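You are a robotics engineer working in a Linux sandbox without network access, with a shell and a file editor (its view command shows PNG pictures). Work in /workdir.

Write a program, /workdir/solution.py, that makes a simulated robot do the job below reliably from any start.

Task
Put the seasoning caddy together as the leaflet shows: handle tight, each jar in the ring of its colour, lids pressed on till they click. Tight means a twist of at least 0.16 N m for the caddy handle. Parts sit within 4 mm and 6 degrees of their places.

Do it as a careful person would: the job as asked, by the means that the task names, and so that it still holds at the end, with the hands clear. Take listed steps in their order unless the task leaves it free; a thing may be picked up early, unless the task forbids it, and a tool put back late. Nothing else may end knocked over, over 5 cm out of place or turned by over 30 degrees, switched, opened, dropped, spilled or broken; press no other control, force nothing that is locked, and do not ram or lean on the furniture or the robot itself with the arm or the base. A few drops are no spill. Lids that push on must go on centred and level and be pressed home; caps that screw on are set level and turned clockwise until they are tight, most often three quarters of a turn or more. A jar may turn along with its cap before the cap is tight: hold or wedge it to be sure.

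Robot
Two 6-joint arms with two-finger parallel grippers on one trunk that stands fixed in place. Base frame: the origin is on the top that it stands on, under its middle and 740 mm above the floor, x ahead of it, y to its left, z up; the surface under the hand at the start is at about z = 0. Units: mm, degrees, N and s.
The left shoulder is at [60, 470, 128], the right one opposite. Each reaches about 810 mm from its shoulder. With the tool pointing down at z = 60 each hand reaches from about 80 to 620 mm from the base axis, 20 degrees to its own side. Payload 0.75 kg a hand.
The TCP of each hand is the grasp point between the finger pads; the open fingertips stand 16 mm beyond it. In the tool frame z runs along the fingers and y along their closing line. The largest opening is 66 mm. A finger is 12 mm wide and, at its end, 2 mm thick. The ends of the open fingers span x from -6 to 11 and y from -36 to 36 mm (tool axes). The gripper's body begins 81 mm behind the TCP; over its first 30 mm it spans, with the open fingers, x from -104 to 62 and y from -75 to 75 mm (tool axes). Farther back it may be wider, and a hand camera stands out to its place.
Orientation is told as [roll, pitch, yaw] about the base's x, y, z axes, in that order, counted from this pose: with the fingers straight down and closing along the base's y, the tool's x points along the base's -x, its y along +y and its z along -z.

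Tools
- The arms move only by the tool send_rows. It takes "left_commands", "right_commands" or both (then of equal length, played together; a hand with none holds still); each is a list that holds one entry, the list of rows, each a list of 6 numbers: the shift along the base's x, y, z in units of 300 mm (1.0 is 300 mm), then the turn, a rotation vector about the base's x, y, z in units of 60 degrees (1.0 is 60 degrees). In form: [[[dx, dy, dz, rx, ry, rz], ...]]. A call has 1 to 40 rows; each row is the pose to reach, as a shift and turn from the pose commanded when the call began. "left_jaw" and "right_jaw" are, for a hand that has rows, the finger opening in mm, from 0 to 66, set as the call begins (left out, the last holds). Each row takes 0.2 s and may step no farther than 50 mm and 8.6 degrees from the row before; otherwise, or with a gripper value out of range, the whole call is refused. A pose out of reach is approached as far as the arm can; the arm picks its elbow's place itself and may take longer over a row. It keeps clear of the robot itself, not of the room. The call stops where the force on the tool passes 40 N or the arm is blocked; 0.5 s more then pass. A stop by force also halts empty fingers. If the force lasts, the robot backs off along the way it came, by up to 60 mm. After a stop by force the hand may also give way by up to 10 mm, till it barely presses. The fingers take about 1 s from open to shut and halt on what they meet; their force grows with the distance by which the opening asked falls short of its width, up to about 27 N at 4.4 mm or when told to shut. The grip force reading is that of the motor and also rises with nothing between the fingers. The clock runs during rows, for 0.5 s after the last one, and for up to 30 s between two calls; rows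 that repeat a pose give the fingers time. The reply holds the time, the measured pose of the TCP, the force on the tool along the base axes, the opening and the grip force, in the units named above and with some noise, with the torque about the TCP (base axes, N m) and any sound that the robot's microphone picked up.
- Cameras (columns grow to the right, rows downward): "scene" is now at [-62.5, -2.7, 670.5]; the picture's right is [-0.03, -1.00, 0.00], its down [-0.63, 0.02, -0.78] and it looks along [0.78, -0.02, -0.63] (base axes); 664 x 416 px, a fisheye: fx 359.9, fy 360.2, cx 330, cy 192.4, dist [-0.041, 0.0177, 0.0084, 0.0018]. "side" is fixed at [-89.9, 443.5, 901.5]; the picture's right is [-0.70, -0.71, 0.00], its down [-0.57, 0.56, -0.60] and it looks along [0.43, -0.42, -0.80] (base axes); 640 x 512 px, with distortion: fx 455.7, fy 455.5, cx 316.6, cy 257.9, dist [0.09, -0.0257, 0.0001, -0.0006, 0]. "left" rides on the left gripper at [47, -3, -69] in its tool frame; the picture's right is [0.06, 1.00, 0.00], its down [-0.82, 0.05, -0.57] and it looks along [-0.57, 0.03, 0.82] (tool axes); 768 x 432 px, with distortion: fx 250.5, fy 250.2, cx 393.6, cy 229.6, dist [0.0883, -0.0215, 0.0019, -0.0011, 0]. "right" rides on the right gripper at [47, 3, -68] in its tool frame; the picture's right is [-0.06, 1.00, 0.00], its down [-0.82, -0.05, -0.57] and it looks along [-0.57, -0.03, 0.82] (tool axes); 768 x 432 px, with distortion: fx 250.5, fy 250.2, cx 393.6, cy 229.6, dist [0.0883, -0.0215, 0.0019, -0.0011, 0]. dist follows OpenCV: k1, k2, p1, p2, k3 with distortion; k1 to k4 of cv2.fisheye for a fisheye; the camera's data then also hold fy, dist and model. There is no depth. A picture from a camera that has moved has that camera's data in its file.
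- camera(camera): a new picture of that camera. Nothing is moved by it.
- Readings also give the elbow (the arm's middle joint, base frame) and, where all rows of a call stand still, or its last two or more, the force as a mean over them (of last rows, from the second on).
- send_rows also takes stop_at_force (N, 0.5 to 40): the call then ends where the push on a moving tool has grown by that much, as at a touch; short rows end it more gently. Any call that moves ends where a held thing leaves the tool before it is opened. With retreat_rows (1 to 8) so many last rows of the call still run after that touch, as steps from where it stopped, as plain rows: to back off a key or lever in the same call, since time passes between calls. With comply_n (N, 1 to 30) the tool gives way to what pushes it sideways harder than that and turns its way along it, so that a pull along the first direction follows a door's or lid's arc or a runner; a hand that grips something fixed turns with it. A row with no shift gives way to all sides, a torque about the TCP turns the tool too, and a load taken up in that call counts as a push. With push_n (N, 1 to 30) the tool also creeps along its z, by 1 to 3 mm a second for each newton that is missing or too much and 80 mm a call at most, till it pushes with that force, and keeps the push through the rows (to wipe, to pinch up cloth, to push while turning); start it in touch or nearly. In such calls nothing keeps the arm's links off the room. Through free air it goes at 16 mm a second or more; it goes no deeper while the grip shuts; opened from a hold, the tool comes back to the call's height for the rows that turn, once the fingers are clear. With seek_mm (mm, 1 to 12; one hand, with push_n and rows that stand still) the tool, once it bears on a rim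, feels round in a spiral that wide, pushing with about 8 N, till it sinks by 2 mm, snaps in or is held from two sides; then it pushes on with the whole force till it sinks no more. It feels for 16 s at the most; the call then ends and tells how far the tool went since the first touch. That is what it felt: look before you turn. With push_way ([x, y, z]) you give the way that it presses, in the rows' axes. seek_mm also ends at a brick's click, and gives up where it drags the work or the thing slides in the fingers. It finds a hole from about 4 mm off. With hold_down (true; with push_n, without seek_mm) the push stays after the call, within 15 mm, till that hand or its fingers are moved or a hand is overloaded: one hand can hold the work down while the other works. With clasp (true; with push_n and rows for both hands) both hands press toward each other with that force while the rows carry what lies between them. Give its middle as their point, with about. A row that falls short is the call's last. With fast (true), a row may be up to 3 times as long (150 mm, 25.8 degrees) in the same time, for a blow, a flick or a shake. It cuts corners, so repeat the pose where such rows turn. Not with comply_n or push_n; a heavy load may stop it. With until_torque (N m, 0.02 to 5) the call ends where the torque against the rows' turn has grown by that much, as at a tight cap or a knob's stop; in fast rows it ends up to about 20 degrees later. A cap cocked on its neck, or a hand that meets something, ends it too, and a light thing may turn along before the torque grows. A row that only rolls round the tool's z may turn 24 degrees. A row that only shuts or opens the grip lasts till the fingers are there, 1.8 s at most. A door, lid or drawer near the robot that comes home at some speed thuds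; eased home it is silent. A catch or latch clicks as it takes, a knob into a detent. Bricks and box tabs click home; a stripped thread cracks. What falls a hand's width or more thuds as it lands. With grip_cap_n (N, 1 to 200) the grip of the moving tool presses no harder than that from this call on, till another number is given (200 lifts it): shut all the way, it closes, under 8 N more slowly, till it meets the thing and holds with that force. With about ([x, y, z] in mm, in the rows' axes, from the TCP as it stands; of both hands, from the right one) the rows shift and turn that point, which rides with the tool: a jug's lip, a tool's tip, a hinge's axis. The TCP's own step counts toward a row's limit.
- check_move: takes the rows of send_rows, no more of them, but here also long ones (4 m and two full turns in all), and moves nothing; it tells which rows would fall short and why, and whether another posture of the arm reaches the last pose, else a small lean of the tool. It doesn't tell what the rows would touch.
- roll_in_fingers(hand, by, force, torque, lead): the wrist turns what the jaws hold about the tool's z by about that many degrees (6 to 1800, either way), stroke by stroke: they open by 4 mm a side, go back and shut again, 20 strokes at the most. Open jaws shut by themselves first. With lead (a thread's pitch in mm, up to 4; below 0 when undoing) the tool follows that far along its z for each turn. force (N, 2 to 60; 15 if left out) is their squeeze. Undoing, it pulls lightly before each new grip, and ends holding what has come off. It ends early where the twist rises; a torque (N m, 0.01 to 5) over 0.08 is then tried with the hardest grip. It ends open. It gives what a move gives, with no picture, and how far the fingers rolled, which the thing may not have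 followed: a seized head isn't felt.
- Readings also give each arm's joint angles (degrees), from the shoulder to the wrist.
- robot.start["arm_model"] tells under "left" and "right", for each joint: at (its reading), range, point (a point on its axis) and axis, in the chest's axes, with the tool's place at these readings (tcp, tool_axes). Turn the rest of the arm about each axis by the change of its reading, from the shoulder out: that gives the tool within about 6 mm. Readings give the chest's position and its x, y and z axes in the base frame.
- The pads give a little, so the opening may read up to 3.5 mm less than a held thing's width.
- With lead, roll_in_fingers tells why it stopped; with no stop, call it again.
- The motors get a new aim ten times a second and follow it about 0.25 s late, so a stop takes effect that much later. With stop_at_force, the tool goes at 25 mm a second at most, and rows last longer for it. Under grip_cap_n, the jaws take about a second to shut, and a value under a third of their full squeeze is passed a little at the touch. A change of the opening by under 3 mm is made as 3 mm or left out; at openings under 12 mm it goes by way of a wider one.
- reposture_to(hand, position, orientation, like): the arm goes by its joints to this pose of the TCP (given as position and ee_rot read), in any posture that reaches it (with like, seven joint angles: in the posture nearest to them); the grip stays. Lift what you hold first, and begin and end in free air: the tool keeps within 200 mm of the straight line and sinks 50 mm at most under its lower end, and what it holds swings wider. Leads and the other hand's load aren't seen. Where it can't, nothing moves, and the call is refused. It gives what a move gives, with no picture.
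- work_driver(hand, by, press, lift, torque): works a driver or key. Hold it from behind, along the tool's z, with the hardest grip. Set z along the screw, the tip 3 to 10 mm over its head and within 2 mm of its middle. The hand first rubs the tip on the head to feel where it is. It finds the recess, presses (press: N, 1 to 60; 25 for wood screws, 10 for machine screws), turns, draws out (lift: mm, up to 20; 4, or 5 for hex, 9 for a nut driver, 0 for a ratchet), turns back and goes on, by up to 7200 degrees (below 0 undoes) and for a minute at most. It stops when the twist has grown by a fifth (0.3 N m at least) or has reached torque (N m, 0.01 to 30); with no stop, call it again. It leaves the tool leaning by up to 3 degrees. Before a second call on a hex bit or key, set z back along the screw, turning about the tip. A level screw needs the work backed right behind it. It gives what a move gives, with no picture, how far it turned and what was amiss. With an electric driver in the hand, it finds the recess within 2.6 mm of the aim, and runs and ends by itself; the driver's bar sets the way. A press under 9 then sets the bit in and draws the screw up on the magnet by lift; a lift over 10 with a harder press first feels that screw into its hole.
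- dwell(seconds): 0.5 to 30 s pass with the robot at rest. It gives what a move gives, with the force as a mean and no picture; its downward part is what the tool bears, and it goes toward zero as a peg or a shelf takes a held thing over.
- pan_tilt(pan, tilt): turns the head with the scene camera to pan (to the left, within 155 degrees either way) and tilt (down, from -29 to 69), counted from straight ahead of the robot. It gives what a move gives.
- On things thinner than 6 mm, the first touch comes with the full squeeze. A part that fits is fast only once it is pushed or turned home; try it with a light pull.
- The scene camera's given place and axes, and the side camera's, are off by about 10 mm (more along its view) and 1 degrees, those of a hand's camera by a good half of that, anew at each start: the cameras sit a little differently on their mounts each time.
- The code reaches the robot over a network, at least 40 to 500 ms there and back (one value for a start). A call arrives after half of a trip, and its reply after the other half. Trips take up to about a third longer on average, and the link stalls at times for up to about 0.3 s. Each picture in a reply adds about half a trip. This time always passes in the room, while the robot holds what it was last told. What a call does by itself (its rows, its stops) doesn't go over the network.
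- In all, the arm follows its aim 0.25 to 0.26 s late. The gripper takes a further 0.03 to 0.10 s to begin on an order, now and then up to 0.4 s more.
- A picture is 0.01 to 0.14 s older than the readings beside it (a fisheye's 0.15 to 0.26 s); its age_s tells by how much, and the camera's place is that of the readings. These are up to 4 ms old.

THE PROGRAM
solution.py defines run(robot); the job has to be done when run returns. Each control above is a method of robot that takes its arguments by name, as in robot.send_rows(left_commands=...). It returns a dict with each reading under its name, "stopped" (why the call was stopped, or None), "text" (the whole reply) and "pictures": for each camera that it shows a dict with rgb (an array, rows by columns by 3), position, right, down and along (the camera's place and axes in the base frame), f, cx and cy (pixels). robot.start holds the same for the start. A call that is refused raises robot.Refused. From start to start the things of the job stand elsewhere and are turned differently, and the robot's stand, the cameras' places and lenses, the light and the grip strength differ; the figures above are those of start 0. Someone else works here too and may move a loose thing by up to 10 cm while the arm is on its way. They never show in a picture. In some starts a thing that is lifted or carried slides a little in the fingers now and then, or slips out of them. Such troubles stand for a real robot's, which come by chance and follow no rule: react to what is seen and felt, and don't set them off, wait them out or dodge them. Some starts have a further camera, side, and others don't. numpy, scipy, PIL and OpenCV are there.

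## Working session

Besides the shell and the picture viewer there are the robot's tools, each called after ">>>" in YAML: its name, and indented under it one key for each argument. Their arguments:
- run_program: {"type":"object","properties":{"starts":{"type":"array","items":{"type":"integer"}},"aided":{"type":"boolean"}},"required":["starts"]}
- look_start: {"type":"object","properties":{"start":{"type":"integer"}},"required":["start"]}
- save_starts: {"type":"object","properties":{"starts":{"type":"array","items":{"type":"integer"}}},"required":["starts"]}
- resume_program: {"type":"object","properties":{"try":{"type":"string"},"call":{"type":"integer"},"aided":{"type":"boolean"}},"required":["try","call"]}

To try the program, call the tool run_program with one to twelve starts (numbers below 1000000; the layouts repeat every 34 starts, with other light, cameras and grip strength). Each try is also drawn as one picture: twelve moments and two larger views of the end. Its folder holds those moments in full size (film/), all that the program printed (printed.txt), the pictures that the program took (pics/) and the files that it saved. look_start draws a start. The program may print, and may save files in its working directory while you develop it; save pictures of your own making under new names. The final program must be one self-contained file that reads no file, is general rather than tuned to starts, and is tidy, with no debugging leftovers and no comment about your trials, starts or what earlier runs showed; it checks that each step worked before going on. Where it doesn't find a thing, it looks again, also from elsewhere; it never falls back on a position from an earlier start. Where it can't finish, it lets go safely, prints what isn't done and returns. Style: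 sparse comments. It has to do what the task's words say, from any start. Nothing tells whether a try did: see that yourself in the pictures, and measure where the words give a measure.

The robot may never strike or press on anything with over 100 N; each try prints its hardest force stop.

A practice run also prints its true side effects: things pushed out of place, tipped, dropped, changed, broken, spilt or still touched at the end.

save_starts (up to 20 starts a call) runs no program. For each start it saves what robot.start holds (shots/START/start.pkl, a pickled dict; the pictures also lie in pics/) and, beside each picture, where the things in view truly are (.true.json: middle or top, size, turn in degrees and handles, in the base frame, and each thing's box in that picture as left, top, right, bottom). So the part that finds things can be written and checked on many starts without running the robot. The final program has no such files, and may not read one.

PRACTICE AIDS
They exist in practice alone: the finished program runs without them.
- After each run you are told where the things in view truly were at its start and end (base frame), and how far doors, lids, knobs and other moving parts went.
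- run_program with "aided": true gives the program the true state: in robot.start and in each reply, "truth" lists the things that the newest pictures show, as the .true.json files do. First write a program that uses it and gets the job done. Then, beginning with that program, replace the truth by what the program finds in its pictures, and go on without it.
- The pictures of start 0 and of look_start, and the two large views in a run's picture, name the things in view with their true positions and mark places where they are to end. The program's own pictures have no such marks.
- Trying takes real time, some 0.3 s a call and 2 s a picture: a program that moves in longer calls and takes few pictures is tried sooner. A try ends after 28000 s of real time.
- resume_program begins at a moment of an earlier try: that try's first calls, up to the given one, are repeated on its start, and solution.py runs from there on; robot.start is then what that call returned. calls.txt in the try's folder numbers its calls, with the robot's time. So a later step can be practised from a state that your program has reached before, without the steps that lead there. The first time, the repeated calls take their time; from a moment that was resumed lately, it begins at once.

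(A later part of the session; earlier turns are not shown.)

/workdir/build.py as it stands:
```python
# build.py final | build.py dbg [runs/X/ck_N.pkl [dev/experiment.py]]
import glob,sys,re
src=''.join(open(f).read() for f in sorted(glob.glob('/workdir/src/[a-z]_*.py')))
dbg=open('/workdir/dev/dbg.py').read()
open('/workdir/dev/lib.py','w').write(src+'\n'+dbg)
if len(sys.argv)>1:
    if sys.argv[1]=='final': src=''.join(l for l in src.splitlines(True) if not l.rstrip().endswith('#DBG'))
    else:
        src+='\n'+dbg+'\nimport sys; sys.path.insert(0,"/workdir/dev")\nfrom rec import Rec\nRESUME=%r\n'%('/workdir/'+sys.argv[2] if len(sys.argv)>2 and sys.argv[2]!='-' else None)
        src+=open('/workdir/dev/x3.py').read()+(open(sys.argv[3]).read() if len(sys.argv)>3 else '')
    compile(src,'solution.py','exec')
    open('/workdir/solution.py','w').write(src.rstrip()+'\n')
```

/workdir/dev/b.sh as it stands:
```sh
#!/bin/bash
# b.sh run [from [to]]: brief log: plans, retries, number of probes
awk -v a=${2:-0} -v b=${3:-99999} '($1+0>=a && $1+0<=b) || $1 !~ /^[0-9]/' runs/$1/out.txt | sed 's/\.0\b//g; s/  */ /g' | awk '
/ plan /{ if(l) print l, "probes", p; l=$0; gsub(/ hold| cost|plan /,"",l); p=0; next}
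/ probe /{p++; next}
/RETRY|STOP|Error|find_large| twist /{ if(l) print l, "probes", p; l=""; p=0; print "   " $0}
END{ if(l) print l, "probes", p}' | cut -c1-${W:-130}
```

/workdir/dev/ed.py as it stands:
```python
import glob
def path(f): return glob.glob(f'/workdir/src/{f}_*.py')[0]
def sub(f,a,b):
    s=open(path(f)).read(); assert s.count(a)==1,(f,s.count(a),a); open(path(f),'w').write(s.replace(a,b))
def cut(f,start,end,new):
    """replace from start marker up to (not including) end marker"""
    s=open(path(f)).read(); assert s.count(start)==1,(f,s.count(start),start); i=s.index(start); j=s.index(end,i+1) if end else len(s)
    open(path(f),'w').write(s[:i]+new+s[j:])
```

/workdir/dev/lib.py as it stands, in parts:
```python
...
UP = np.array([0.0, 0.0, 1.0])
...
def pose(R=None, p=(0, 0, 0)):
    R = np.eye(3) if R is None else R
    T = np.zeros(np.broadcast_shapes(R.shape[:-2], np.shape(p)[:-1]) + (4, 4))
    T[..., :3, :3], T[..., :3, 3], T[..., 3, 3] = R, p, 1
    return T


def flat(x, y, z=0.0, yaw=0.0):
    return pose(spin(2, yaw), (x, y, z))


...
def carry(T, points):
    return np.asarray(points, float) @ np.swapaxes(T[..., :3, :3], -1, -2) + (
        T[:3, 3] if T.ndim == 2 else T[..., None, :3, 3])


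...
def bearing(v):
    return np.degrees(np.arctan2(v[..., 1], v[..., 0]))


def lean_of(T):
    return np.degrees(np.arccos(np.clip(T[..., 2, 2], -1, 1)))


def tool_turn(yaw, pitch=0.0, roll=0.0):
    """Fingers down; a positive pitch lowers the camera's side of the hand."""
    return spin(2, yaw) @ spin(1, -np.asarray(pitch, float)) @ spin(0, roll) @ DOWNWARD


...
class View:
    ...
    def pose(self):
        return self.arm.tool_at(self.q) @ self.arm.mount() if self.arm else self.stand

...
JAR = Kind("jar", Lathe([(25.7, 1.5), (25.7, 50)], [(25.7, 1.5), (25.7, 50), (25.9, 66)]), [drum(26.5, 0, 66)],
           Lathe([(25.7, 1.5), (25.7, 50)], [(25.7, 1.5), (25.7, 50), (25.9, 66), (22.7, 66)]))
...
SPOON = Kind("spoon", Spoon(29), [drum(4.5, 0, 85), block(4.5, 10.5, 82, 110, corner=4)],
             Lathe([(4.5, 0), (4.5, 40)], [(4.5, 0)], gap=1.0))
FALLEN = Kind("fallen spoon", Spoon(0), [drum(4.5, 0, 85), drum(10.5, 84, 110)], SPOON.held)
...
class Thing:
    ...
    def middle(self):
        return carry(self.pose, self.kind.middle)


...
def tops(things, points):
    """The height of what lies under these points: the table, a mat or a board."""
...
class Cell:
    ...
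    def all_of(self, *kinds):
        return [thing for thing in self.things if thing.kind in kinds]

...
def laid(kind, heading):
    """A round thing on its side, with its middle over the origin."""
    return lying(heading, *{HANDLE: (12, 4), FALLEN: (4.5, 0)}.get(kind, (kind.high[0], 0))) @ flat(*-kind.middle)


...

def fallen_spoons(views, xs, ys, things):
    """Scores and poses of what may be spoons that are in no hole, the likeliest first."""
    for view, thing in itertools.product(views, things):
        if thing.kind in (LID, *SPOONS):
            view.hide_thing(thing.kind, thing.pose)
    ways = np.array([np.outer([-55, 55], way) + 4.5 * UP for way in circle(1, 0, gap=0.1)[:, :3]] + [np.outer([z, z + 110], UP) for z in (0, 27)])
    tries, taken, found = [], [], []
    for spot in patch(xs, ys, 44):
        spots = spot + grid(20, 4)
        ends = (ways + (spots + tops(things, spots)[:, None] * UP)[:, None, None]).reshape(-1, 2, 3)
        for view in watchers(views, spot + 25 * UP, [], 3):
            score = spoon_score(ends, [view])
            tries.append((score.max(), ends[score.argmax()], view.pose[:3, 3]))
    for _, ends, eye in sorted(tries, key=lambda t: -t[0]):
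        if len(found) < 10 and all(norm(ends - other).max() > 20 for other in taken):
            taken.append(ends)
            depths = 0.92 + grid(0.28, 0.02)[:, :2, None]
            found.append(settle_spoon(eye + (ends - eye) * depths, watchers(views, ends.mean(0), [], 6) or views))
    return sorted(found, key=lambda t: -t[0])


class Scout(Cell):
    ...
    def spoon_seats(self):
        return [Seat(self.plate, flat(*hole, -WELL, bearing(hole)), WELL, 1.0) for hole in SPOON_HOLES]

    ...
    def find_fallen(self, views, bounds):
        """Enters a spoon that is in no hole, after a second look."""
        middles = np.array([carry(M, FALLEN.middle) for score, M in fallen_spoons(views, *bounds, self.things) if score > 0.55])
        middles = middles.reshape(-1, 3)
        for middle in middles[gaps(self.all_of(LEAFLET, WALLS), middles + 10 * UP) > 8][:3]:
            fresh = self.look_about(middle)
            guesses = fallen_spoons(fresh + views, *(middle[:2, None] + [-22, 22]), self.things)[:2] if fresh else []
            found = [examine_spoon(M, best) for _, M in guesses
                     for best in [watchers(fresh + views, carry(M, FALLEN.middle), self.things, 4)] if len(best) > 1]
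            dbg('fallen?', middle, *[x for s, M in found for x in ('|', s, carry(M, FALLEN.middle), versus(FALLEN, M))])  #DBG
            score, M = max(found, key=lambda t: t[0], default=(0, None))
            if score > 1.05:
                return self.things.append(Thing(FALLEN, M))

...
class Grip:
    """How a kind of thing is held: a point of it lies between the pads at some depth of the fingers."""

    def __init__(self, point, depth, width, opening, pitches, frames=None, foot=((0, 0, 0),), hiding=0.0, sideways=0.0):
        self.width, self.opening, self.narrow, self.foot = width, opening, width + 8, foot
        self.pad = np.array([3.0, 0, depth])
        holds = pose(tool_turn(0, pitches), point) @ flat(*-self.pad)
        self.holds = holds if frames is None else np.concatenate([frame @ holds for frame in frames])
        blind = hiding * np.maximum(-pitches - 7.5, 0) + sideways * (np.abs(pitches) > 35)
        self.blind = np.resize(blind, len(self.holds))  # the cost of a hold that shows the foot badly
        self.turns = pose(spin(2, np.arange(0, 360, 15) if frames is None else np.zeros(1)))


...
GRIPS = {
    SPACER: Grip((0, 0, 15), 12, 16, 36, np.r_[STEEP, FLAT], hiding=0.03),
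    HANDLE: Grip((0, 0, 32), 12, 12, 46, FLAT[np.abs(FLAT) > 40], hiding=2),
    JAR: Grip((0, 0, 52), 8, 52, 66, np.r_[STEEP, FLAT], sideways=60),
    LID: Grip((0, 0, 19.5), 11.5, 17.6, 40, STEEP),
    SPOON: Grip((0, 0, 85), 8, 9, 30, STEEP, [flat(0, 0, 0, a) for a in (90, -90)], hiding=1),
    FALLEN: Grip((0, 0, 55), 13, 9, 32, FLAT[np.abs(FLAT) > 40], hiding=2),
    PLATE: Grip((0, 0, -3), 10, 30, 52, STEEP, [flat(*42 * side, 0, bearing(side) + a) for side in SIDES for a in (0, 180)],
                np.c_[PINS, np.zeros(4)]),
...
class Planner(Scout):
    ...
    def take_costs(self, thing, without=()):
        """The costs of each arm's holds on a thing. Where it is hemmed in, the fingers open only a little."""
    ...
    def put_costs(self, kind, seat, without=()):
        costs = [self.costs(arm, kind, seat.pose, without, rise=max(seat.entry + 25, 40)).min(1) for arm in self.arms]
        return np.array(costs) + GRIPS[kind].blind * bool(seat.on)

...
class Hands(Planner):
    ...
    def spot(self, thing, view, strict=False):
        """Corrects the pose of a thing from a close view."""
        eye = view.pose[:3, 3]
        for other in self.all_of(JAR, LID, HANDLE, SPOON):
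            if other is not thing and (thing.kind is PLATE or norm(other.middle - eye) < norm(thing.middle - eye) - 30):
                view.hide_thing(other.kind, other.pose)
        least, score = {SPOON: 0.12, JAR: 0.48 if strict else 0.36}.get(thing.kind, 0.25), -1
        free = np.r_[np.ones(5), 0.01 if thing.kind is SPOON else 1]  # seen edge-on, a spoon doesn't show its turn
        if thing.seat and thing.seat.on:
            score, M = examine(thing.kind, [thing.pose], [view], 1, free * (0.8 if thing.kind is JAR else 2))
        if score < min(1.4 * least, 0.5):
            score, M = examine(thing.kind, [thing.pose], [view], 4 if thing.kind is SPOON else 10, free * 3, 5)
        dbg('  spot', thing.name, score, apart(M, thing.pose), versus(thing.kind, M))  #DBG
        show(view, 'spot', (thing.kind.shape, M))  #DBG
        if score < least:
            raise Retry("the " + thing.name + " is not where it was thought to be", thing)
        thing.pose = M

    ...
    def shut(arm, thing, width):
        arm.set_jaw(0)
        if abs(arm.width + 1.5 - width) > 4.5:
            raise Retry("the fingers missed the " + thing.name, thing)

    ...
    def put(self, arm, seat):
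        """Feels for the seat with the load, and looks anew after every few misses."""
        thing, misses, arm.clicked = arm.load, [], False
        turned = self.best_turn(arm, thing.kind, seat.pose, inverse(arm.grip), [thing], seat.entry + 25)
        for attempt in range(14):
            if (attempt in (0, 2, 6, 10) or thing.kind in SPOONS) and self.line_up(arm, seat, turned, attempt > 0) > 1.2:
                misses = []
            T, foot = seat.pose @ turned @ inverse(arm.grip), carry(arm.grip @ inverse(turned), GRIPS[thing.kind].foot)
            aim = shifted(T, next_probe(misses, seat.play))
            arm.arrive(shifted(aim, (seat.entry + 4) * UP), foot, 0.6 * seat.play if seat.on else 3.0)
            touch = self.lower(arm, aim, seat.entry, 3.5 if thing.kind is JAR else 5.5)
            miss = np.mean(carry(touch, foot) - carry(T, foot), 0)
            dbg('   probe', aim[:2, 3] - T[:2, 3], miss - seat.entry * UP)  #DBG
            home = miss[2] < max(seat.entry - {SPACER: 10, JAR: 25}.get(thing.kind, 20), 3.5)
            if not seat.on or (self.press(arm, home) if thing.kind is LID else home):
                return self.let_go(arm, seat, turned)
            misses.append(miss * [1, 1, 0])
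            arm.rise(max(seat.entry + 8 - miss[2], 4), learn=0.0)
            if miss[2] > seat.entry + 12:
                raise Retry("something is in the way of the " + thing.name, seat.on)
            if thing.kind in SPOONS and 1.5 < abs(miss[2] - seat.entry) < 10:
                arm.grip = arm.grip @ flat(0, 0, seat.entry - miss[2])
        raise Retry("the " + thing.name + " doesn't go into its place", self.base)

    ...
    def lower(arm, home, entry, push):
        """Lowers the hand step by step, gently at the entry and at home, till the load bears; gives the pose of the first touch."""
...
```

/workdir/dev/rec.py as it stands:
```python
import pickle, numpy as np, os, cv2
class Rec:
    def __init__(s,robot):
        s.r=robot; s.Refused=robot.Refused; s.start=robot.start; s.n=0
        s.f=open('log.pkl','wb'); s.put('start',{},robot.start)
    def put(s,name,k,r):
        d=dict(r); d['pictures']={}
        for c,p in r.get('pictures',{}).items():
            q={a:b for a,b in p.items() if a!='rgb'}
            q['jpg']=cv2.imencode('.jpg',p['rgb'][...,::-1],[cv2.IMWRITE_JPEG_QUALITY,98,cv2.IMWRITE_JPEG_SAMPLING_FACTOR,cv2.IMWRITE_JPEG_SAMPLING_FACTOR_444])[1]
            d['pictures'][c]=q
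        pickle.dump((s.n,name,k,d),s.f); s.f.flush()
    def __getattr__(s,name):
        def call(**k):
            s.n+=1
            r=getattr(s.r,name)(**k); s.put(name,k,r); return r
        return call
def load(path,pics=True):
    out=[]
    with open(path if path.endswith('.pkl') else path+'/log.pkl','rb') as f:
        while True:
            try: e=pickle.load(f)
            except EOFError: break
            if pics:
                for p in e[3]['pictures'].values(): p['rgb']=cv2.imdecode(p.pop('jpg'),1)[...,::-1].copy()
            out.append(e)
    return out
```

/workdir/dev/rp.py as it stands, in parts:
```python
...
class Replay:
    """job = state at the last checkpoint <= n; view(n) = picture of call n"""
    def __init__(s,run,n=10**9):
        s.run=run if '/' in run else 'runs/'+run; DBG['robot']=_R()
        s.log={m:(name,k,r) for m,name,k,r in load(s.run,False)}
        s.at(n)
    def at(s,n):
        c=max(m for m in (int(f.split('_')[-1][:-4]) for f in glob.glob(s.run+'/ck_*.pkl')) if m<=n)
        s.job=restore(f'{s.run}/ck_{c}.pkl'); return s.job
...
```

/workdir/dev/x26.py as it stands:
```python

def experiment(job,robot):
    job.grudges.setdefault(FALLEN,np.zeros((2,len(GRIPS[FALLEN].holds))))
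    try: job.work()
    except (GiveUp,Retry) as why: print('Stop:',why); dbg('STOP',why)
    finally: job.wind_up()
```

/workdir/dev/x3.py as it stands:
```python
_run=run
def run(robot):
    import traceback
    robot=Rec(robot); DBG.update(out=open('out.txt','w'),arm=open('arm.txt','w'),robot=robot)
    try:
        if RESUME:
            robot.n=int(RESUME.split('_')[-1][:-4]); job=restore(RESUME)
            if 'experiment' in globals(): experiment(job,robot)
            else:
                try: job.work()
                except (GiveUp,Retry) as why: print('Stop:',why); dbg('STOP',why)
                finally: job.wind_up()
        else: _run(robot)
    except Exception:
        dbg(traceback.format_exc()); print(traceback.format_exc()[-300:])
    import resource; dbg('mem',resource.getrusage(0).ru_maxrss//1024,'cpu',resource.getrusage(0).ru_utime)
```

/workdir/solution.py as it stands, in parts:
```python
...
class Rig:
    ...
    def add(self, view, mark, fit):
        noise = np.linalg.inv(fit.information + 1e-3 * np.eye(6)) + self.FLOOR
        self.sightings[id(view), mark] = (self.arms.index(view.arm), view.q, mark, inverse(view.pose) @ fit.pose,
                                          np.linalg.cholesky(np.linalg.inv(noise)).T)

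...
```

```bash
cd /workdir && awk '$1>=730 && $1<=990' runs/048_start266/out.txt | grep -v "arrive\|sink\|caddy\|seated spoon 0.[01]\|fill in" | cut -c1-180
```

```text
730 fallen? [293 -186 14.9] | 1.65 [294 -186 16.0] T[-2.0 1.5 1.0] tilt 91/90
730 plan fallen spoon [294 -186 16.0] 91.04 right hold 9 cost 13.77 1.00 5.25 to [256 -58.0 17.9] 0.00 True
732   spot fallen spoon 0.59 [-1.1 -0.5 -0.1 -0.5 -1.1 -0.1] T[-3.0 1.1 0] tilt 92/90
737   closed 7.60 [-0.7 -1.6 -1.4 0 0 -0.1]
740   load 7.60 0.44 99 [-0.1 0.4 0.3 0 0.1 -0.1] 0.57 97 [-0.4 0.5 -0.2 0.3 -4.1 -0.1] alt T[-2.7 0.6 1.0] tilt 4/1
751    probe [0 0] [-0.6 -0.1 -30.3]
756 seated spoon 0.65 0.42 [-1.0 -0.1 0 -0.3 0.5 -161] T[-2.3 0.9 0.1] tilt 0/0 yaw 0.1
756 plan spoon [256 -58.1 73.1] 0.38 right hold 14 cost 13.28 1.00 0.00 to [184 17.8 18.2] 0.00 False
758   spot spoon 0.57 [0 0.3 0 -0.5 0.2 0] T[-2.1 1.7 0.1] tilt 1/0 yaw 0.1
762   closed 6.50 [-0.4 -0.4 1.3 0.1 -0.3 0.1]
765   load 6.50 0.27 59 [0 0.7 0.1 -1.0 0.3 1.3] 0.38 57 [0 1.6 0 -0.1 -2.4 0] alt T[-2.9 1.6 -0.3] tilt 2/2 yaw -0.0
775    probe [0 0] [0.8 0.5 -32.0]
780 seated spoon 0.55 0.49 [-1.3 1.2 0 0.1 -2.1 0.3] T[-3.0 2.3 0.2] tilt 2/3 yaw 0.9
780 plan spoon [181 19.3 73.2] 2.07 left hold 4 cost 0.08 0.08 0.00 to [260 90.3 18.2] 0.00 True
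783   spot spoon 0.39 [1.6 -0.7 0 -0.3 -0.5 0] T[-1.8 1.8 0.2] tilt 3/3 yaw 0.9
787   closed 6.80 [0.3 -0.6 2.1 0.2 0.2 -0.3]
790   load 6.80 0.45 46 [0 -0.5 -0.2 -0.2 -1.7 -0.4] 0.45 46 [0.2 -0.6 -0.1 -0.3 -1.8 0]  T[-2.1 1.0 0.9] tilt 2/1 yaw 0.5
800    probe [0 0] [0.4 -0.4 -31.7]
805 seated spoon 0.62 0.54 [-0.5 -0.5 0 -0.2 0.3 -0.3] T[-1.8 0.7 0.1] tilt 0/0 yaw 0.3
805 DONE spoon [-0.5 -0.5 0] 1305.60 1269.80
805 plan spoon [418 -298 65.6] 0.97 right hold 5 cost 1.25 1.00 0.00 to [333 14.3 18.1] 0.00 True
808   spot spoon 0.27 [-0.8 0.1 0 0 0.8 0] T[-5.7 9.5 0.6] tilt 1/0 yaw 0.2
813   closed 4.00 [0.7 0.6 0.4 -0.2 -0.1 -0.2]
816   load 4.00 0.10 59 [0.3 -0.1 0.1 0.3 1.2 -0.4] 0.29 52 [0.3 -4.7 0.2 -1.6 -8.2 0.2] alt T[4.3 -3.8 0.4] tilt 8/5 yaw 12.3
821    probe [0 0] [-0.4 0.1 1.6]
824   load 4.00 0.33 52 [-0.3 -0.4 -0.1 0.5 -1.2 -0.2] 0.47 52 [0.2 -2.7 0.2 -1.0 -1.5 0.1] alt T[6.0 -3.4 -0.4] tilt 2/10 yaw 11.5
831    probe [0 0] [0.2 -0.2 0]
832 RETRY a pose is out of reach
836   load 3.60 0.35 51 [-0.4 0.5 -0.1 0.4 -0.5 -0.2] 0.45 55 [0.2 0.5 0.1 -1.1 5.4 0] alt T[-8.9 -6.4 -0.9] tilt 5/13 yaw 11.0
840    probe [0 0] [-0.3 -1.0 -0.4]
843   load 3.60 0.31 55 [-0.3 0.2 -0.1 0.7 0.1 -0.6] 0.37 50 [-0.1 -1.5 -0.1 0.6 -5.9 -0.1] alt T[-5.2 -8.5 -0.6] tilt 6/9 yaw 12.1
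849    probe [0 0] [3.1 0.9 -3.2]
851 RETRY the spoon has slipped out of the fingers
862 seated spoon 0.27 -0.21 [0.2 1.8 0 -0.7 1.3 -6.5] T[72.0 -72.0 0.2] tilt 1/0 yaw -5.9
868 fallen? [279 -123 20.5] | 1.54 [279 -120 18.7] T[-1.5 0.9 0.7] tilt 96/96 | 0.43 [275 -117 62.5] T[-5.3 3.7 44.5] tilt 177/96
868 plan fallen spoon [279 -120 18.7] 96.48 right hold 9 cost 14.36 1.11 5.25 to [257 -57.5 18.3] 0.00 True
870   spot fallen spoon 0.67 [0.7 -0.1 0 -2.8 -0.2 0.2] T[-0.6 0.6 3.0] tilt 94/96
875   closed 7.60 [-0.5 -0.5 0.3 0.1 0.2 0.1]
878   load 7.90 0.15 99 [0.3 0.7 0 0.1 0.5 -1.3] 0.26 88 [-0.1 0.4 0.3 -0.6 -17.1 0.2] alt T[-1.4 -4.6 1.0] tilt 16/28
883    probe [0 0] [-0.2 0 1.5]
886   load 7.90 0.25 88 [0.1 1.4 0.5 0.3 0.1 -2.3] 0.49 79 [-0.1 0.6 -0.1 0.8 -14.5 -0.3] alt T[-2.1 -3.3 0.6] tilt 15/10
894    probe [0 0] [0.3 0.1 -24.5]
899 seated spoon 0.44 0.55 [-0.7 4.1 0 -0.6 1.2 -151] T[-1.9 1.8 -0.3] tilt 1/5 yaw 6.9
899 plan spoon [418 -158 65.5] 0.97 right hold 12 cost 2.25 2.00 0.00 to [332 14.6 17.7] 0.00 True
901   spot spoon 0.50 [4.6 -6.1 0 0.5 -1.0 0] T[-1.9 2.6 0.4] tilt 2/0 yaw -0.3
906   closed 6.50 [1.0 0 0.1 0.2 0 0.1]
909   load 6.50 0.55 43 [0.4 -0.3 0 -1.1 0 -1.1] 0.51 42 [0 2.1 0 0.3 0.2 0]  T[-2.3 1.0 -0.4] tilt 1/1 yaw 0.4
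920    probe [0 0] [0.4 1.3 -31.3]
925 seated spoon 0.61 0.36 [0.5 2.5 0 0.9 -0.3 -1.3] T[-1.1 2.2 -0.3] tilt 1/0 yaw -0.7
925 DONE spoon [0.5 2.5 0] 1394.60 1497.60
925 plan spoon [418 -368 65.2] 0.57 right hold 14 cost 2.28 2.01 0.00 to [185 18.2 17.7] 0.00 True
927   spot spoon 0.51 [6.1 -4.5 0 1.5 -1.1 0] T[-1.0 2.7 0.2] tilt 1/0 yaw 0.1
931   closed 6.50 [0.8 1.4 1.2 -0.2 0.1 0]
934   load 6.50 0.31 59 [-0.1 0.7 0 -0.4 1.1 -0.1] 0.29 59 [-0.1 1.1 -0.1 0.1 1.1 0]  T[-3.0 1.5 0.2] tilt 1/1 yaw 0.6
945    probe [0 0] [-0.4 0.6 -32.0]
950 seated spoon 0.64 0.37 [-0.8 -1.1 0 -0.4 0 0] T[-2.3 0.5 0.1] tilt 0/0 yaw 0.6
950 DONE spoon [-0.8 -1.1 0] 1394.60 1539.00
950 plan spoon [256 -54.2 72.7] 0.98 right hold 4 cost 2.02 2.02 0.00 to [257 -57.6 18.1] 0.00 True
952   spot spoon 0.12 [-0.3 0.8 0 -1.4 1.0 0] T[-1.2 3.9 -0.3] tilt 2/5 yaw 6.9
952 RETRY the spoon is not where it was thought to be
961 seated spoon 0.58 0.15 [-0.7 -1.7 0 -4.6 0.7 21.6] T[-2.2 1.2 -0.1] tilt 5/5 yaw -0.8
961 plan spoon [256 -54.8 72.9] 4.67 left hold 6 cost 1.41 0.36 0.00 to [257 -57.6 18.1] 0.00 True
964   spot spoon 0.58 [-0.1 -0.4 0 -0.4 0.4 0] T[-1.9 1.2 -0.1] tilt 5/5 yaw -0.8
969   closed 6.10 [-0.1 0.1 -3.2 0.1 0.2 0.1]
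972   load 6.10 0.53 56 [-0.2 -0.5 -0.3 -0.5 -1.1 0.9] 0.52 57 [0 -0.6 -0.1 -0.8 -1.3 0.1]  T[-1.3 0.2 -0.3] tilt 2/2 yaw -0.4
981    probe [0 0] [-1.0 -0.2 -31.8]
986 seated spoon 0.55 0.48 [-0.9 -1.1 0 -0.6 -0.1 0.8] T[-2.1 0.5 0.3] tilt 1/0 yaw 0.3
986 DONE spoon [-0.9 -1.1 0] 1593.70 1560.00
990 mem 354 cpu 102.30
```

```bash
cd /workdir && grep -hE "RETRY" runs/0{3[0-9],4[0-5],48}_start*/out.txt | sed 's/^[0-9]* //; s/in row [0-9]* ([a-z]* hand)//; s/; the comm.*//' | sort | uniq -c | sort -rn; ls -d runs/0{3[0-9],4[0-5],48}_start* | wc -l
echo; grep -h -A1 "left the tool" runs/0{3[0-9],4[0-5],48}_start*/out.txt | grep -v "^--" | sed 's/RETRY the hand was stopped: stopped in //; s/: the held.*//; s/RETRY the //; s/has slipped.*//' | paste - - | awk '{print $3,$7,$8}' | sort | uniq -c
echo; python3 - <<'EOF'
import glob,re,collections
c=collections.Counter()
for f in sorted(glob.glob('/workdir/runs/0[34]*_start*/out.txt')):
    k=None
    for l in open(f):
        m=re.match(r'\d+ plan (\w+)',l)
        if m: k=m[1]
        m=re.match(r'\d+ +closed ([\d.]+)',l)
        if m and k=='spoon': c[round(float(m[1]),1)]+=1
print(sorted(c.items()))
EOF
python3 dev/mix2.py 048_start265:661l,671l,681l,692l 2>&1 | tail -2; cat dev/mix2.py
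```

```text
     27 RETRY the hand was stopped: stopped : the held thing left the tool
     18 RETRY the fingers don't get around the spacer
     13 RETRY the spoon has slipped out of the fingers
     12 RETRY test drop
     11 RETRY no hold on the fallen spoon gets it to its place
      9 RETRY the spacer is not where it was thought to be
      9 RETRY the jar is not where it was thought to be
      8 RETRY the jar has slipped out of the fingers
      7 RETRY there is no room to set down the handle
      7 RETRY the spacer has slipped out of the fingers
      7 RETRY the fingers missed the spoon
      7 RETRY a spacer is missing
      6 RETRY there is no room to set down the lid
      6 RETRY a pose is out of reach
      4 RETRY the plate has slipped out of the fingers
      4 RETRY a spoon is missing
      3 RETRY the lid is not where it was thought to be
      3 RETRY the handle has slipped out of the fingers
      3 RETRY the fingers missed the jar
      2 RETRY the spoon is not where it was thought to be
      2 RETRY the spoon doesn't show in its hole
      2 RETRY the fingers missed the lid
      2 RETRY the fingers don't get around the plate
      2 RETRY the fingers don't get around the jar
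      2 RETRY the fallen spoon has slipped out of the fingers
      2 RETRY something is in the way of the jar
      1 RETRY the plate is not where it was thought to be
      1 RETRY the lid has slipped out of the fingers
      1 RETRY the handle is not where it was thought to be
      1 RETRY the hand was stopped: stopped : the force on the tool passed its limit at 43 N (the readings are from after the stop)
      1 RETRY the hand was stopped: stopped : the force on the tool passed its limit at 41 N (the readings are from after the stop)
      1 RETRY the hand was stopped: stopped : the force on the tool passed its limit at 40 N (the readings are from after the stop)
      1 RETRY the fingers missed the spacer
      1 RETRY the fingers missed the handle
      1 RETRY the fingers missed the fallen spoon
      1 RETRY the fingers don't get around the fallen spoon
      1 RETRY the caddy is not where it was
      1 RETRY no free way for the hand
79

      1   
      1 1 spacer 
      1 146 hand) 
      1 176 hand) 
      1 183 hand) 
      1 192 hand) 
      1 204 hand) 
      1 213 hand) 
      1 229 row 5
      1 234 hand) 
      1 237 hand) 
      1 250 hand) 
      1 3 STOP the
      1 3 jar 
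      1 4 jar 
      1 436 hand) 
      1 458 hand) 
      1 467 hand) 
      1 5 handle 
      2 5 spacer 
      1 565 hand) 
      1 696 hand) 
      2 8 jar 
      1 handle 0 0
      1 spoon (left hand)
      1 spoon (right hand)

[(4.0, 1), (6.1, 4), (6.2, 12), (6.3, 15), (6.4, 15), (6.5, 52), (6.6, 33), (6.7, 40), (6.8, 10), (6.9, 13), (7.0, 11), (7.2, 5), (7.8, 1), (7.9, 1)]
import sys,cv2,glob,numpy as np
ims=[]
for a in sys.argv[1:]:
    r,ns=a.split(':')
    for n in ns.split(','):
        tag=''.join(c for c in n if c.isalpha()); n=int(''.join(c for c in n if c.isdigit()))
        ims+=[cv2.imread(f) for f in sorted(glob.glob(f'/workdir/runs/{r}/ov_{n:04d}_{tag}*'))]
ims=[cv2.resize(i,(450,450),interpolation=cv2.INTER_AREA) for i in ims]
while len(ims)%3: ims.append(0*ims[0])
cv2.imwrite('/workdir/view/a.png',np.vstack([np.hstack(ims[i:i+3]) for i in range(0,len(ims),3)]))
```

```bash
cd /workdir && for f in runs/0{3[0-9],4[0-5],48}_start*/out.txt; do awk -v f=$f '/ plan /{k=$3; if($3=="fallen")k="fallen"} /left the tool/{match($0,/row [0-9]+/); print k, substr($0,RSTART,RLENGTH), f}' $f; done | sed 's/runs\///; s/\/out.txt//' | sort | awk '{printf "%s(%s,%s) ", $1,$3,$4}'; echo; python3 dev/mix2.py 048_start265:661l,671l,681l,692l,738s,651s
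```

```text
fallen(3,048_start263) fallen(5,048_start263) handle(2,045_start252) handle(5,036_start102) handle(5,044_start220) handle(5,048_start271) jar(3,036_start102) jar(3,040_start102) jar(3,040_start102) jar(4,033_start67) jar(5,041_start141) jar(5,041_start167) jar(5,048_start271) jar(7,048_start263) jar(8,036_start102) jar(8,037_start102) lid(16,044_start220) plate(5,045_start249) plate(5,045_start249) plate(5,048_start271) plate(7,048_start265) spacer(1,032_start58) spacer(5,032_start58) spacer(5,033_start66) spacer(5,041_start156) spacer(5,041_start167) spacer(5,045_start250) spacer(5,048_start265) 
```

View /workdir/view/a.png

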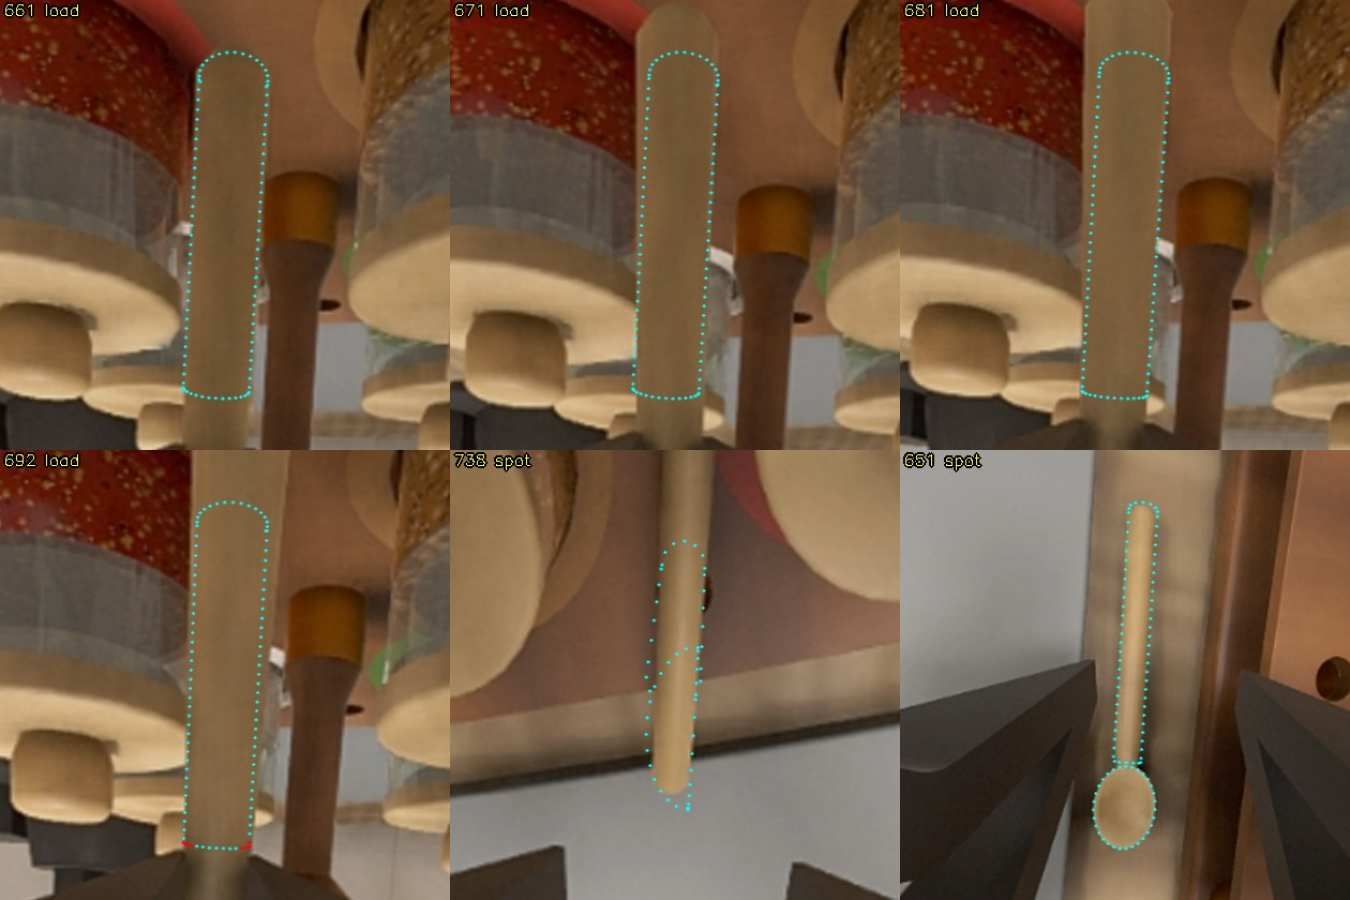

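```bash
cd /workdir/dev && cat > e53.py <<'EOF'
from ed import *
sub('j','''        if abs(arm.width + 1.5 - width) > 4.5:
''','''        if not max(width - 6, 5) < arm.width < width + 3:
''')
sub('h','''def fallen_spoons(views, xs, ys, things):''','''def grounded(M, things):
    """The pose of a spoon, laid flat if it nearly lies on a top."""
    ends = carry(M, [0 * UP, 110 * UP])
    under = tops(things, ends)
    if np.ptp(under) > 0 or np.abs(ends[:, 2] - under - 4.5).max() > 12:
        return M
    return flat(*ends.mean(0)[:2], under[0]) @ laid(FALLEN, bearing(M[:3, 2]))


def fallen_spoons(views, xs, ys, things):''')
sub('i','return self.things.append(Thing(FALLEN, M))','return self.things.append(Thing(FALLEN, grounded(M, self.things)))')
sub('j','''        free = np.r_[np.ones(5), 0.01 if thing.kind is SPOON else 1]  # seen edge-on, a spoon doesn't show its turn
''','''        free = np.array({SPOON: (1, 1, 1, 1, 1, 0.01), FALLEN: (1, 1, 1, 0.1, 0.1, 1)}.get(thing.kind, [1] * 6))  # what one view can tell
''')
sub('j','touch = self.lower(arm, aim, seat.entry, 3.5 if thing.kind is JAR else 5.5)','touch = self.lower(arm, aim, seat.entry, 3.5 if thing.kind in (JAR, FALLEN) else 5.5)')
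sub('j','''    def __init__(self, point, depth, width, opening, pitches, frames=None, foot=((0, 0, 0),), hiding=0.0, sideways=0.0):
        self.width, self.opening, self.narrow, self.foot = width, opening, width + 8, foot
        self.pad = np.array([3.0, 0, depth])
        holds = pose(tool_turn(0, pitches), point) @ flat(*-self.pad)
''','''    def __init__(self, heights, depth, width, opening, pitches, frames=None, foot=((0, 0, 0),), hiding=0.0, sideways=0.0):
        self.width, self.opening, self.narrow, self.foot = width, opening, width + 8, foot
        self.pad = np.array([3.0, 0, depth])
        holds = np.concatenate([pose(tool_turn(0, pitches), z * UP) @ flat(*-self.pad) for z in heights])
''')
sub('j','"""How a kind of thing is held: a point of it lies between the pads at some depth of the fingers."""','"""How a kind of thing is held: its axis, at one of some heights, lies between the pads at some depth of the fingers."""')
for a,b in (('Grip((0, 0, 15),','Grip([15],'),('Grip((0, 0, 32),','Grip([32],'),('Grip((0, 0, 52),','Grip([52],'),('Grip((0, 0, 19.5),','Grip([19.5],'),('Grip((0, 0, 85),','Grip([85],'),('Grip((0, 0, 55),','Grip([55, 72, 32, 10],'),('Grip((0, 0, -3),','Grip([-3],')): sub('j',a,b)
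EOF
python3 e53.py; cd ..; python3 build.py; cat > dev/t133.py <<'EOF'
from rp import *
for s,n in ((265,760),(268,630),(252,640),(262,690),(270,650),(269,742),(250,683)):
    r=Replay(f'048_start{s}',n); j=r.job
    for m in sorted(int(f.split('_')[-1][:-4]) for f in glob.glob(r.run+'/ck_*.pkl')):
        if m>=n-30:
            j=r.at(m)
            if j.all_of(FALLEN): break
    l=[l for l in open(r.run+'/out.txt') if 'fallen?' in l and int(l.split()[0])>=n-12][0]
    if not j.all_of(FALLEN):
        F=[t for t in j.lost if t.kind is FALLEN]
        if not F: print(s,'none'); continue
        j.things.append(F[0])
    t=j.all_of(FALLEN)[0]; t.pose=grounded(t.pose,j.things)
    j.grudges[FALLEN]=np.zeros((2,len(GRIPS[FALLEN].holds)))
    c=j.take_costs(t); print(s,m,t.middle.round(),lean_of(t.pose).round(),c.min(0).reshape(4,-1).min(1).round())
    seat=j.spoon_seats()[0]; print('    put',j.put_costs(FALLEN,seat,[t]).min(0).reshape(4,-1).min(1).round())
EOF
python3 dev/t133.py
```

```text
265 759 [295.  43.  47.] 85.0 [inf inf inf 19.]
    put [ 7.  5. inf inf]
268 624 [363.  38.  55.] 90.0 [inf inf inf 25.]
    put [ 5.  5. inf inf]
252 639 [ 309. -117.   98.] 179.0 [inf inf inf inf]
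    put [ 7.  5. inf inf]
262 689 [184. -45.  55.] 90.0 [inf  2. inf inf]
    put [ 8.  5. inf inf]
270 647 [ 373. -225.    4.] 90.0 [132. 138.  76.  73.]
    put [ 5.  5. inf inf]
269 741 [ 342. -353.   15.] 90.0 [inf inf  0.  0.]
    put [ 9.  5. inf inf]
250 682 [ 487. -239.    4.] 90.0 [ 0.  8.  1. inf]
    put [ 5.  5. inf inf]
```

```bash
cd /workdir && sed -i 's/Grip(\[55, 72, 32, 10\]/Grip([55, 32, 10]/' src/j_hands.py && sed -i 's/job.grudges.setdefault(FALLEN,np.zeros((2,len(GRIPS\[FALLEN\].holds))))/job.grudges[FALLEN]=np.zeros((2,len(GRIPS[FALLEN].holds)))/' dev/x26.py && cat dev/x26.py && ls runs/048_start268/ck_6* runs/048_start265/ck_6* && python3 build.py dbg runs/048_start268/ck_624.pkl dev/x26.py
```

```text
def experiment(job,robot):
    job.grudges[FALLEN]=np.zeros((2,len(GRIPS[FALLEN].holds)))
    try: job.work()
    except (GiveUp,Retry) as why: print('Stop:',why); dbg('STOP',why)
    finally: job.wind_up()
runs/048_start265/ck_617.pkl
runs/048_start265/ck_648.pkl
runs/048_start268/ck_624.pkl
runs/048_start268/ck_643.pkl
runs/048_start268/ck_662.pkl
runs/048_start268/ck_681.pkl
```

>>> resume_program:
  try: "048_start268"
  call: 624
  aided: true

```text
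start 268: the program ran to its end; ended at 1281 s after 128 calls; force stops 0; side effects: none; picture: runs/049_start268/film.png
truly, at the start (base frame, mm): caddy base middle [285.0, -18.0, 31.0], turned 89.0 degrees; brass spacer middle [180.0, 336.0, 13.0], turned -175.0 degrees; brass spacer middle [320.0, 421.0, 8.0], turned 5.0 degrees; brass spacer middle [198.0, 395.0, 13.0], turned 171.0 degrees; brass spacer middle [441.0, 421.0, 13.0], turned -145.0 degrees; jar holder plate middle [333.0, 211.0, 23.0], turned -90.0 degrees; chilli flake jar middle [498.0, -441.0, 33.0], turned 113.0 degrees; seasoning spoon middle [411.0, -222.0, 65.0], turned -90.0 degrees; sugar jar middle [331.0, -286.0, 43.0], turned -90.0 degrees; seasoning spoon middle [411.0, -292.0, 65.0], turned -90.0 degrees; peanut jar middle [358.0, -363.0, 43.0], turned -25.0 degrees; seasoning spoon middle [411.0, -362.0, 65.0], turned -90.0 degrees; green chilli jar middle [516.0, -341.0, 33.0], turned -88.0 degrees; seasoning spoon middle [411.0, -432.0, 65.0], turned -90.0 degrees; caddy handle middle [463.0, 258.0, 17.0], turned -57.0 degrees; jar lid middle [241.0, -181.0, 23.0], turned 88.0 degrees
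truly, at the end (base frame, mm): caddy base middle [285.0, -18.0, 31.0], turned 89.0 degrees; brass spacer middle [208.0, 63.0, 31.0], turned -178.0 degrees; brass spacer middle [367.0, 60.0, 31.0], turned 155.0 degrees; brass spacer middle [204.0, -96.0, 31.0], turned 51.0 degrees; jar holder plate middle [286.0, -18.0, 37.0], turned -91.0 degrees; chilli flake jar middle [243.0, 23.0, 51.0], turned 143.0 degrees; seasoning spoon middle [287.0, 57.0, 73.0], turned 179.0 degrees; sugar jar middle [244.0, -59.0, 51.0], turned -31.0 degrees; seasoning spoon middle [285.0, -92.0, 73.0], turned -1.0 degrees; peanut jar middle [329.0, 24.0, 51.0], turned 34.0 degrees; seasoning spoon middle [211.0, -18.0, 73.0], turned -90.0 degrees; green chilli jar middle [327.0, -61.0, 51.0], turned -89.0 degrees; seasoning spoon middle [359.0, -20.0, 73.0], turned 90.0 degrees; caddy handle middle [285.0, -18.0, 97.0], turned 108.0 degrees; jar lid middle [327.0, -61.0, 91.0], turned 117.0 degrees; jar lid middle [329.0, 24.0, 91.0], turned 127.0 degrees
```

```bash
cd /workdir && W=120 bash dev/b.sh 048_start252 0 200 | head -12; python3 build.py final; awk 'length>135{print FILENAME":"FNR": "length}' solution.py; wc -l solution.py; python3 -m pyflakes solution.py 2>&1 | head; grep -n "#" solution.py | grep -v "^[0-9]*:# ---" | cut -c1-170; python3 - <<'EOF'
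import re,ast
s=open('/workdir/solution.py').read(); t=ast.parse(s)
names=set()
for n in ast.walk(t):
    if isinstance(n,(ast.FunctionDef,ast.ClassDef)): names.add(n.name)
    if isinstance(n,ast.Assign):
        for x in ast.walk(n):
            if isinstance(x,ast.Name) and isinstance(x.ctx,ast.Store): names.add(x.id)
            if isinstance(x,ast.Attribute) and isinstance(x.ctx,ast.Store): names.add(x.attr)
print([n for n in names if len(re.findall(r'\b'+n+r'\b',s))<2])
EOF
```

```text
87 spacer [474 317 13.2] 0.01 left 8 4.50 0.00 0.00 to [375 -111 18.2] 0.00 True probes 1
115 spacer [458 117 12.9] 0.01 left 3 0.89 0.00 0.00 to [215 -109 18.4] 0.00 True probes 1
138 spacer [133 339 13.6] 0.01 left 3 0.28 0.14 0.00 to [376 49 17.6] 0.00 True probes 1
160 spacer [171 440 13.4] 0.01 left 1 30.11 28.39 0.00 to [215 49.9 16.8] 0.00 True probes 1
186 plate [304 205 23] 0.00 left 49 0.00 0.00 0.00 to [295 -30.2 49.8] 0.00 True probes 0
solution.py:751: 136
solution.py:853: 137
solution.py:1115: 136
solution.py:1189: 137
solution.py:1297: 140
solution.py:1315: 146
solution.py:1349: 136
solution.py:1355: 139
solution.py:1805: 139
solution.py:1813: 138
solution.py:1829: 138
solution.py:1904: 138
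2182 solution.py
python3.13: No module named pyflakes
131:JOINT_GIVE = np.array([0.4, 0.54, 0.56, 1.0, 1.8, 1.8])  # degrees a N m
132:BUMP = 12.0  # N, more than the joints' friction shows
184:        self.errors = np.zeros(18)  # joint offsets, camera mount, shoulder mount
188:        self.load, self.grip = None, None  # the thing held, and its pose in the tool's frame
804:        self.strain = None  # how badly each sighting fits
933:        self.floor = 150.0  # hands and loads cross the table above this
1261:# pairs of points in and just out of a spoon's outline: along it from its middle, and aside
1339:        self.table = self.margins = None  # the bounds in x and y of where things stand, and of where they may get to
1340:        self.lost, self.searches = [], 0  # things that went astray; each search for them looks from other sides
1341:        self.rings = {}  # their places on the plate, by colour
1662:        self.blind = np.resize(blind, len(self.holds))  # the cost of a hold that shows the foot badly
1829:        free = np.array({SPOON: (1, 1, 1, 1, 1, 0.01), FALLEN: (1, 1, 1, 0.1, 0.1, 1)}.get(thing.kind, [1] * 6))  # what one view can tell
1998:TIGHT = 0.18  # N m, with a margin
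[]
```

```bash
cd /workdir && awk 'length>130{print FNR": "$0}' solution.py
```

```text
456:             self.grains[manner, blur] = (128 + 127 * cv2.merge([xx - yy, 2 * xy]) / (xx + yy + 3)[..., None]).round().astype(np.uint8)
728: BASE = Kind("base", Board(94.7, 4.2, 16.6, posts=[Lathe([(2.9, 18), (2.9, 52), (1.8, 54)], [(2.9, 18.2), (1.8, 54)], c) for c in PINS]
751: MAT = Kind("mat", Board((125, 145), 0, MAT_TOP), [block(125, 145, 0, MAT_TOP)] + [drum(2.5, 0, 22, x, 115) for x in range(-98, 99, 49)])
832:             return np.r_[(whiten @ gap[..., None]).ravel(), x[:2 * n] / np.tile(Arm.SPREAD, 2), (marks[:, 2] - self.heights) / 0.3]
850:     (15.2, 1.3, 1.3, (-0.5, 3.5, 7.5)), (9, 2.7, 2.2, (-2, 3, 8)), (2, 4.5, 3.3, (-3.5, 2.5, 8.5)), (-8, 7.5, 5, (-5.5, 1.5, 8.5)),
853:                       + [(-84, 0, -115, 38), (-45, 0, -130, 24), (52, 0, -78, 17), (0, 0, -135, 38), (0, 0, -170, 38), (0, 0, -200, 40)])
1025:                 cost = norm((T @ arm.mount())[:, :2, 3] - target[:2] - aside) / 3 + 0.15 * np.abs(q[:, 5] - arm.q[5]) + 15 * arm.parked
1115:     score, M = max((search(kind.shape, [pose(spin(2, a) @ M[:3, :3], M[:3, 3]) for a in (-4, -2, 0, 2, 4)], nearest(M), grid(8, 2), 1.2)
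1138:     M = max((settled(M) for _, M in peaks(kind.shape, poses, views, grid(half, step), 2.5, guesses)), key=lambda fit: fit.share).pose
1189:     """Whether a thing at this pose keeps out of the others. Rings and holes look like jars and lids, so these must be off the boards."""
1220:             spots = brass_spots(views, spots[gaps([thing for thing in things if thing.kind is not MAT], spots + 28 * UP, 3.0) > 2])
1262: SPOON_PROBES = np.array([[(z, 0), (z, 8.5)] for z in range(-49, 25, 9)] + [[(z, y), (z, 15)] for z, y in ((37, 7), (41, 3), (45, 7))]
1297:     found = [examine(FALLEN, turns @ pose(spin(1, a)) @ flat(0, 0, z - 55), shown, 2, guesses=2) for a in (0, 180) for z in range(-8, 9, 4)]
1315:     ways = np.array([np.outer([-55, 55], way) + 4.5 * UP for way in circle(1, 0, gap=0.1)[:, :3]] + [np.outer([z, z + 110], UP) for z in (0, 27)])
1349:         score, plate = find_board(PLATE, [flat(0, 0, z, a) for a in yaws for z in (26, 46)], [head], patch((160, 480), (-480, 480), 80))
1355:         leaflet = find_board(LEAFLET, [flat(0, 0, 0, a) @ LEAFLET_LEAN for a in (-4, 0, 4)], [head], patch((460, 540), (-320, 320), 80))[1]
1403:             for thing, count in zip(sorted((self.plate, self.base), key=lambda thing: norm(arm.shoulder - thing.pose[:3, 3])), (5, 2)):
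1532:         for seat in [Seat(self.rack, flat(*hole, MAT_TOP, 180)) for hole in RACK_HOLES] + self.spoon_seats() * self.spoon_astray():
1622:         things = [thing for thing in self.all_of(*self.LOOSE) if thing not in loads and norm(thing.middle - shown.pose[:3, 3]) < 200]
1769:         seats = [Seat(None, M) for M in self.free_spots(thing, thing.kind.high[0], [self.arms[takes.min(1).argmin()].shoulder], 8)]
1805:                 options = [(takes + self.put_costs(other.kind, spare, [other]), spare) for spare in self.spare_seats(other, [other.middle])
1807:                 best = min(((costs.min(), costs, spare) for costs, spare in options), key=lambda option: option[0], default=(np.inf,))
1813:         cost = self.costs(arm, kind, M, without, hold[None], rise, tight)[0] + np.abs(arm.joints(M @ turns @ hold)[:, 5] - arm.q[5]) / 120
1829:         free = np.array({SPOON: (1, 1, 1, 1, 1, 0.01), FALLEN: (1, 1, 1, 0.1, 0.1, 1)}.get(thing.kind, [1] * 6))  # what one view can tell
1904:                 max((Fit(kind.held, guess, [shown], spread, (4, 3, 2, 1.5), frame) for _, guess in guesses), key=lambda fit: fit.support)]
1957:         """Lowers the hand step by step, gently at the entry and at home, till the load bears; gives the pose of the first touch."""
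```

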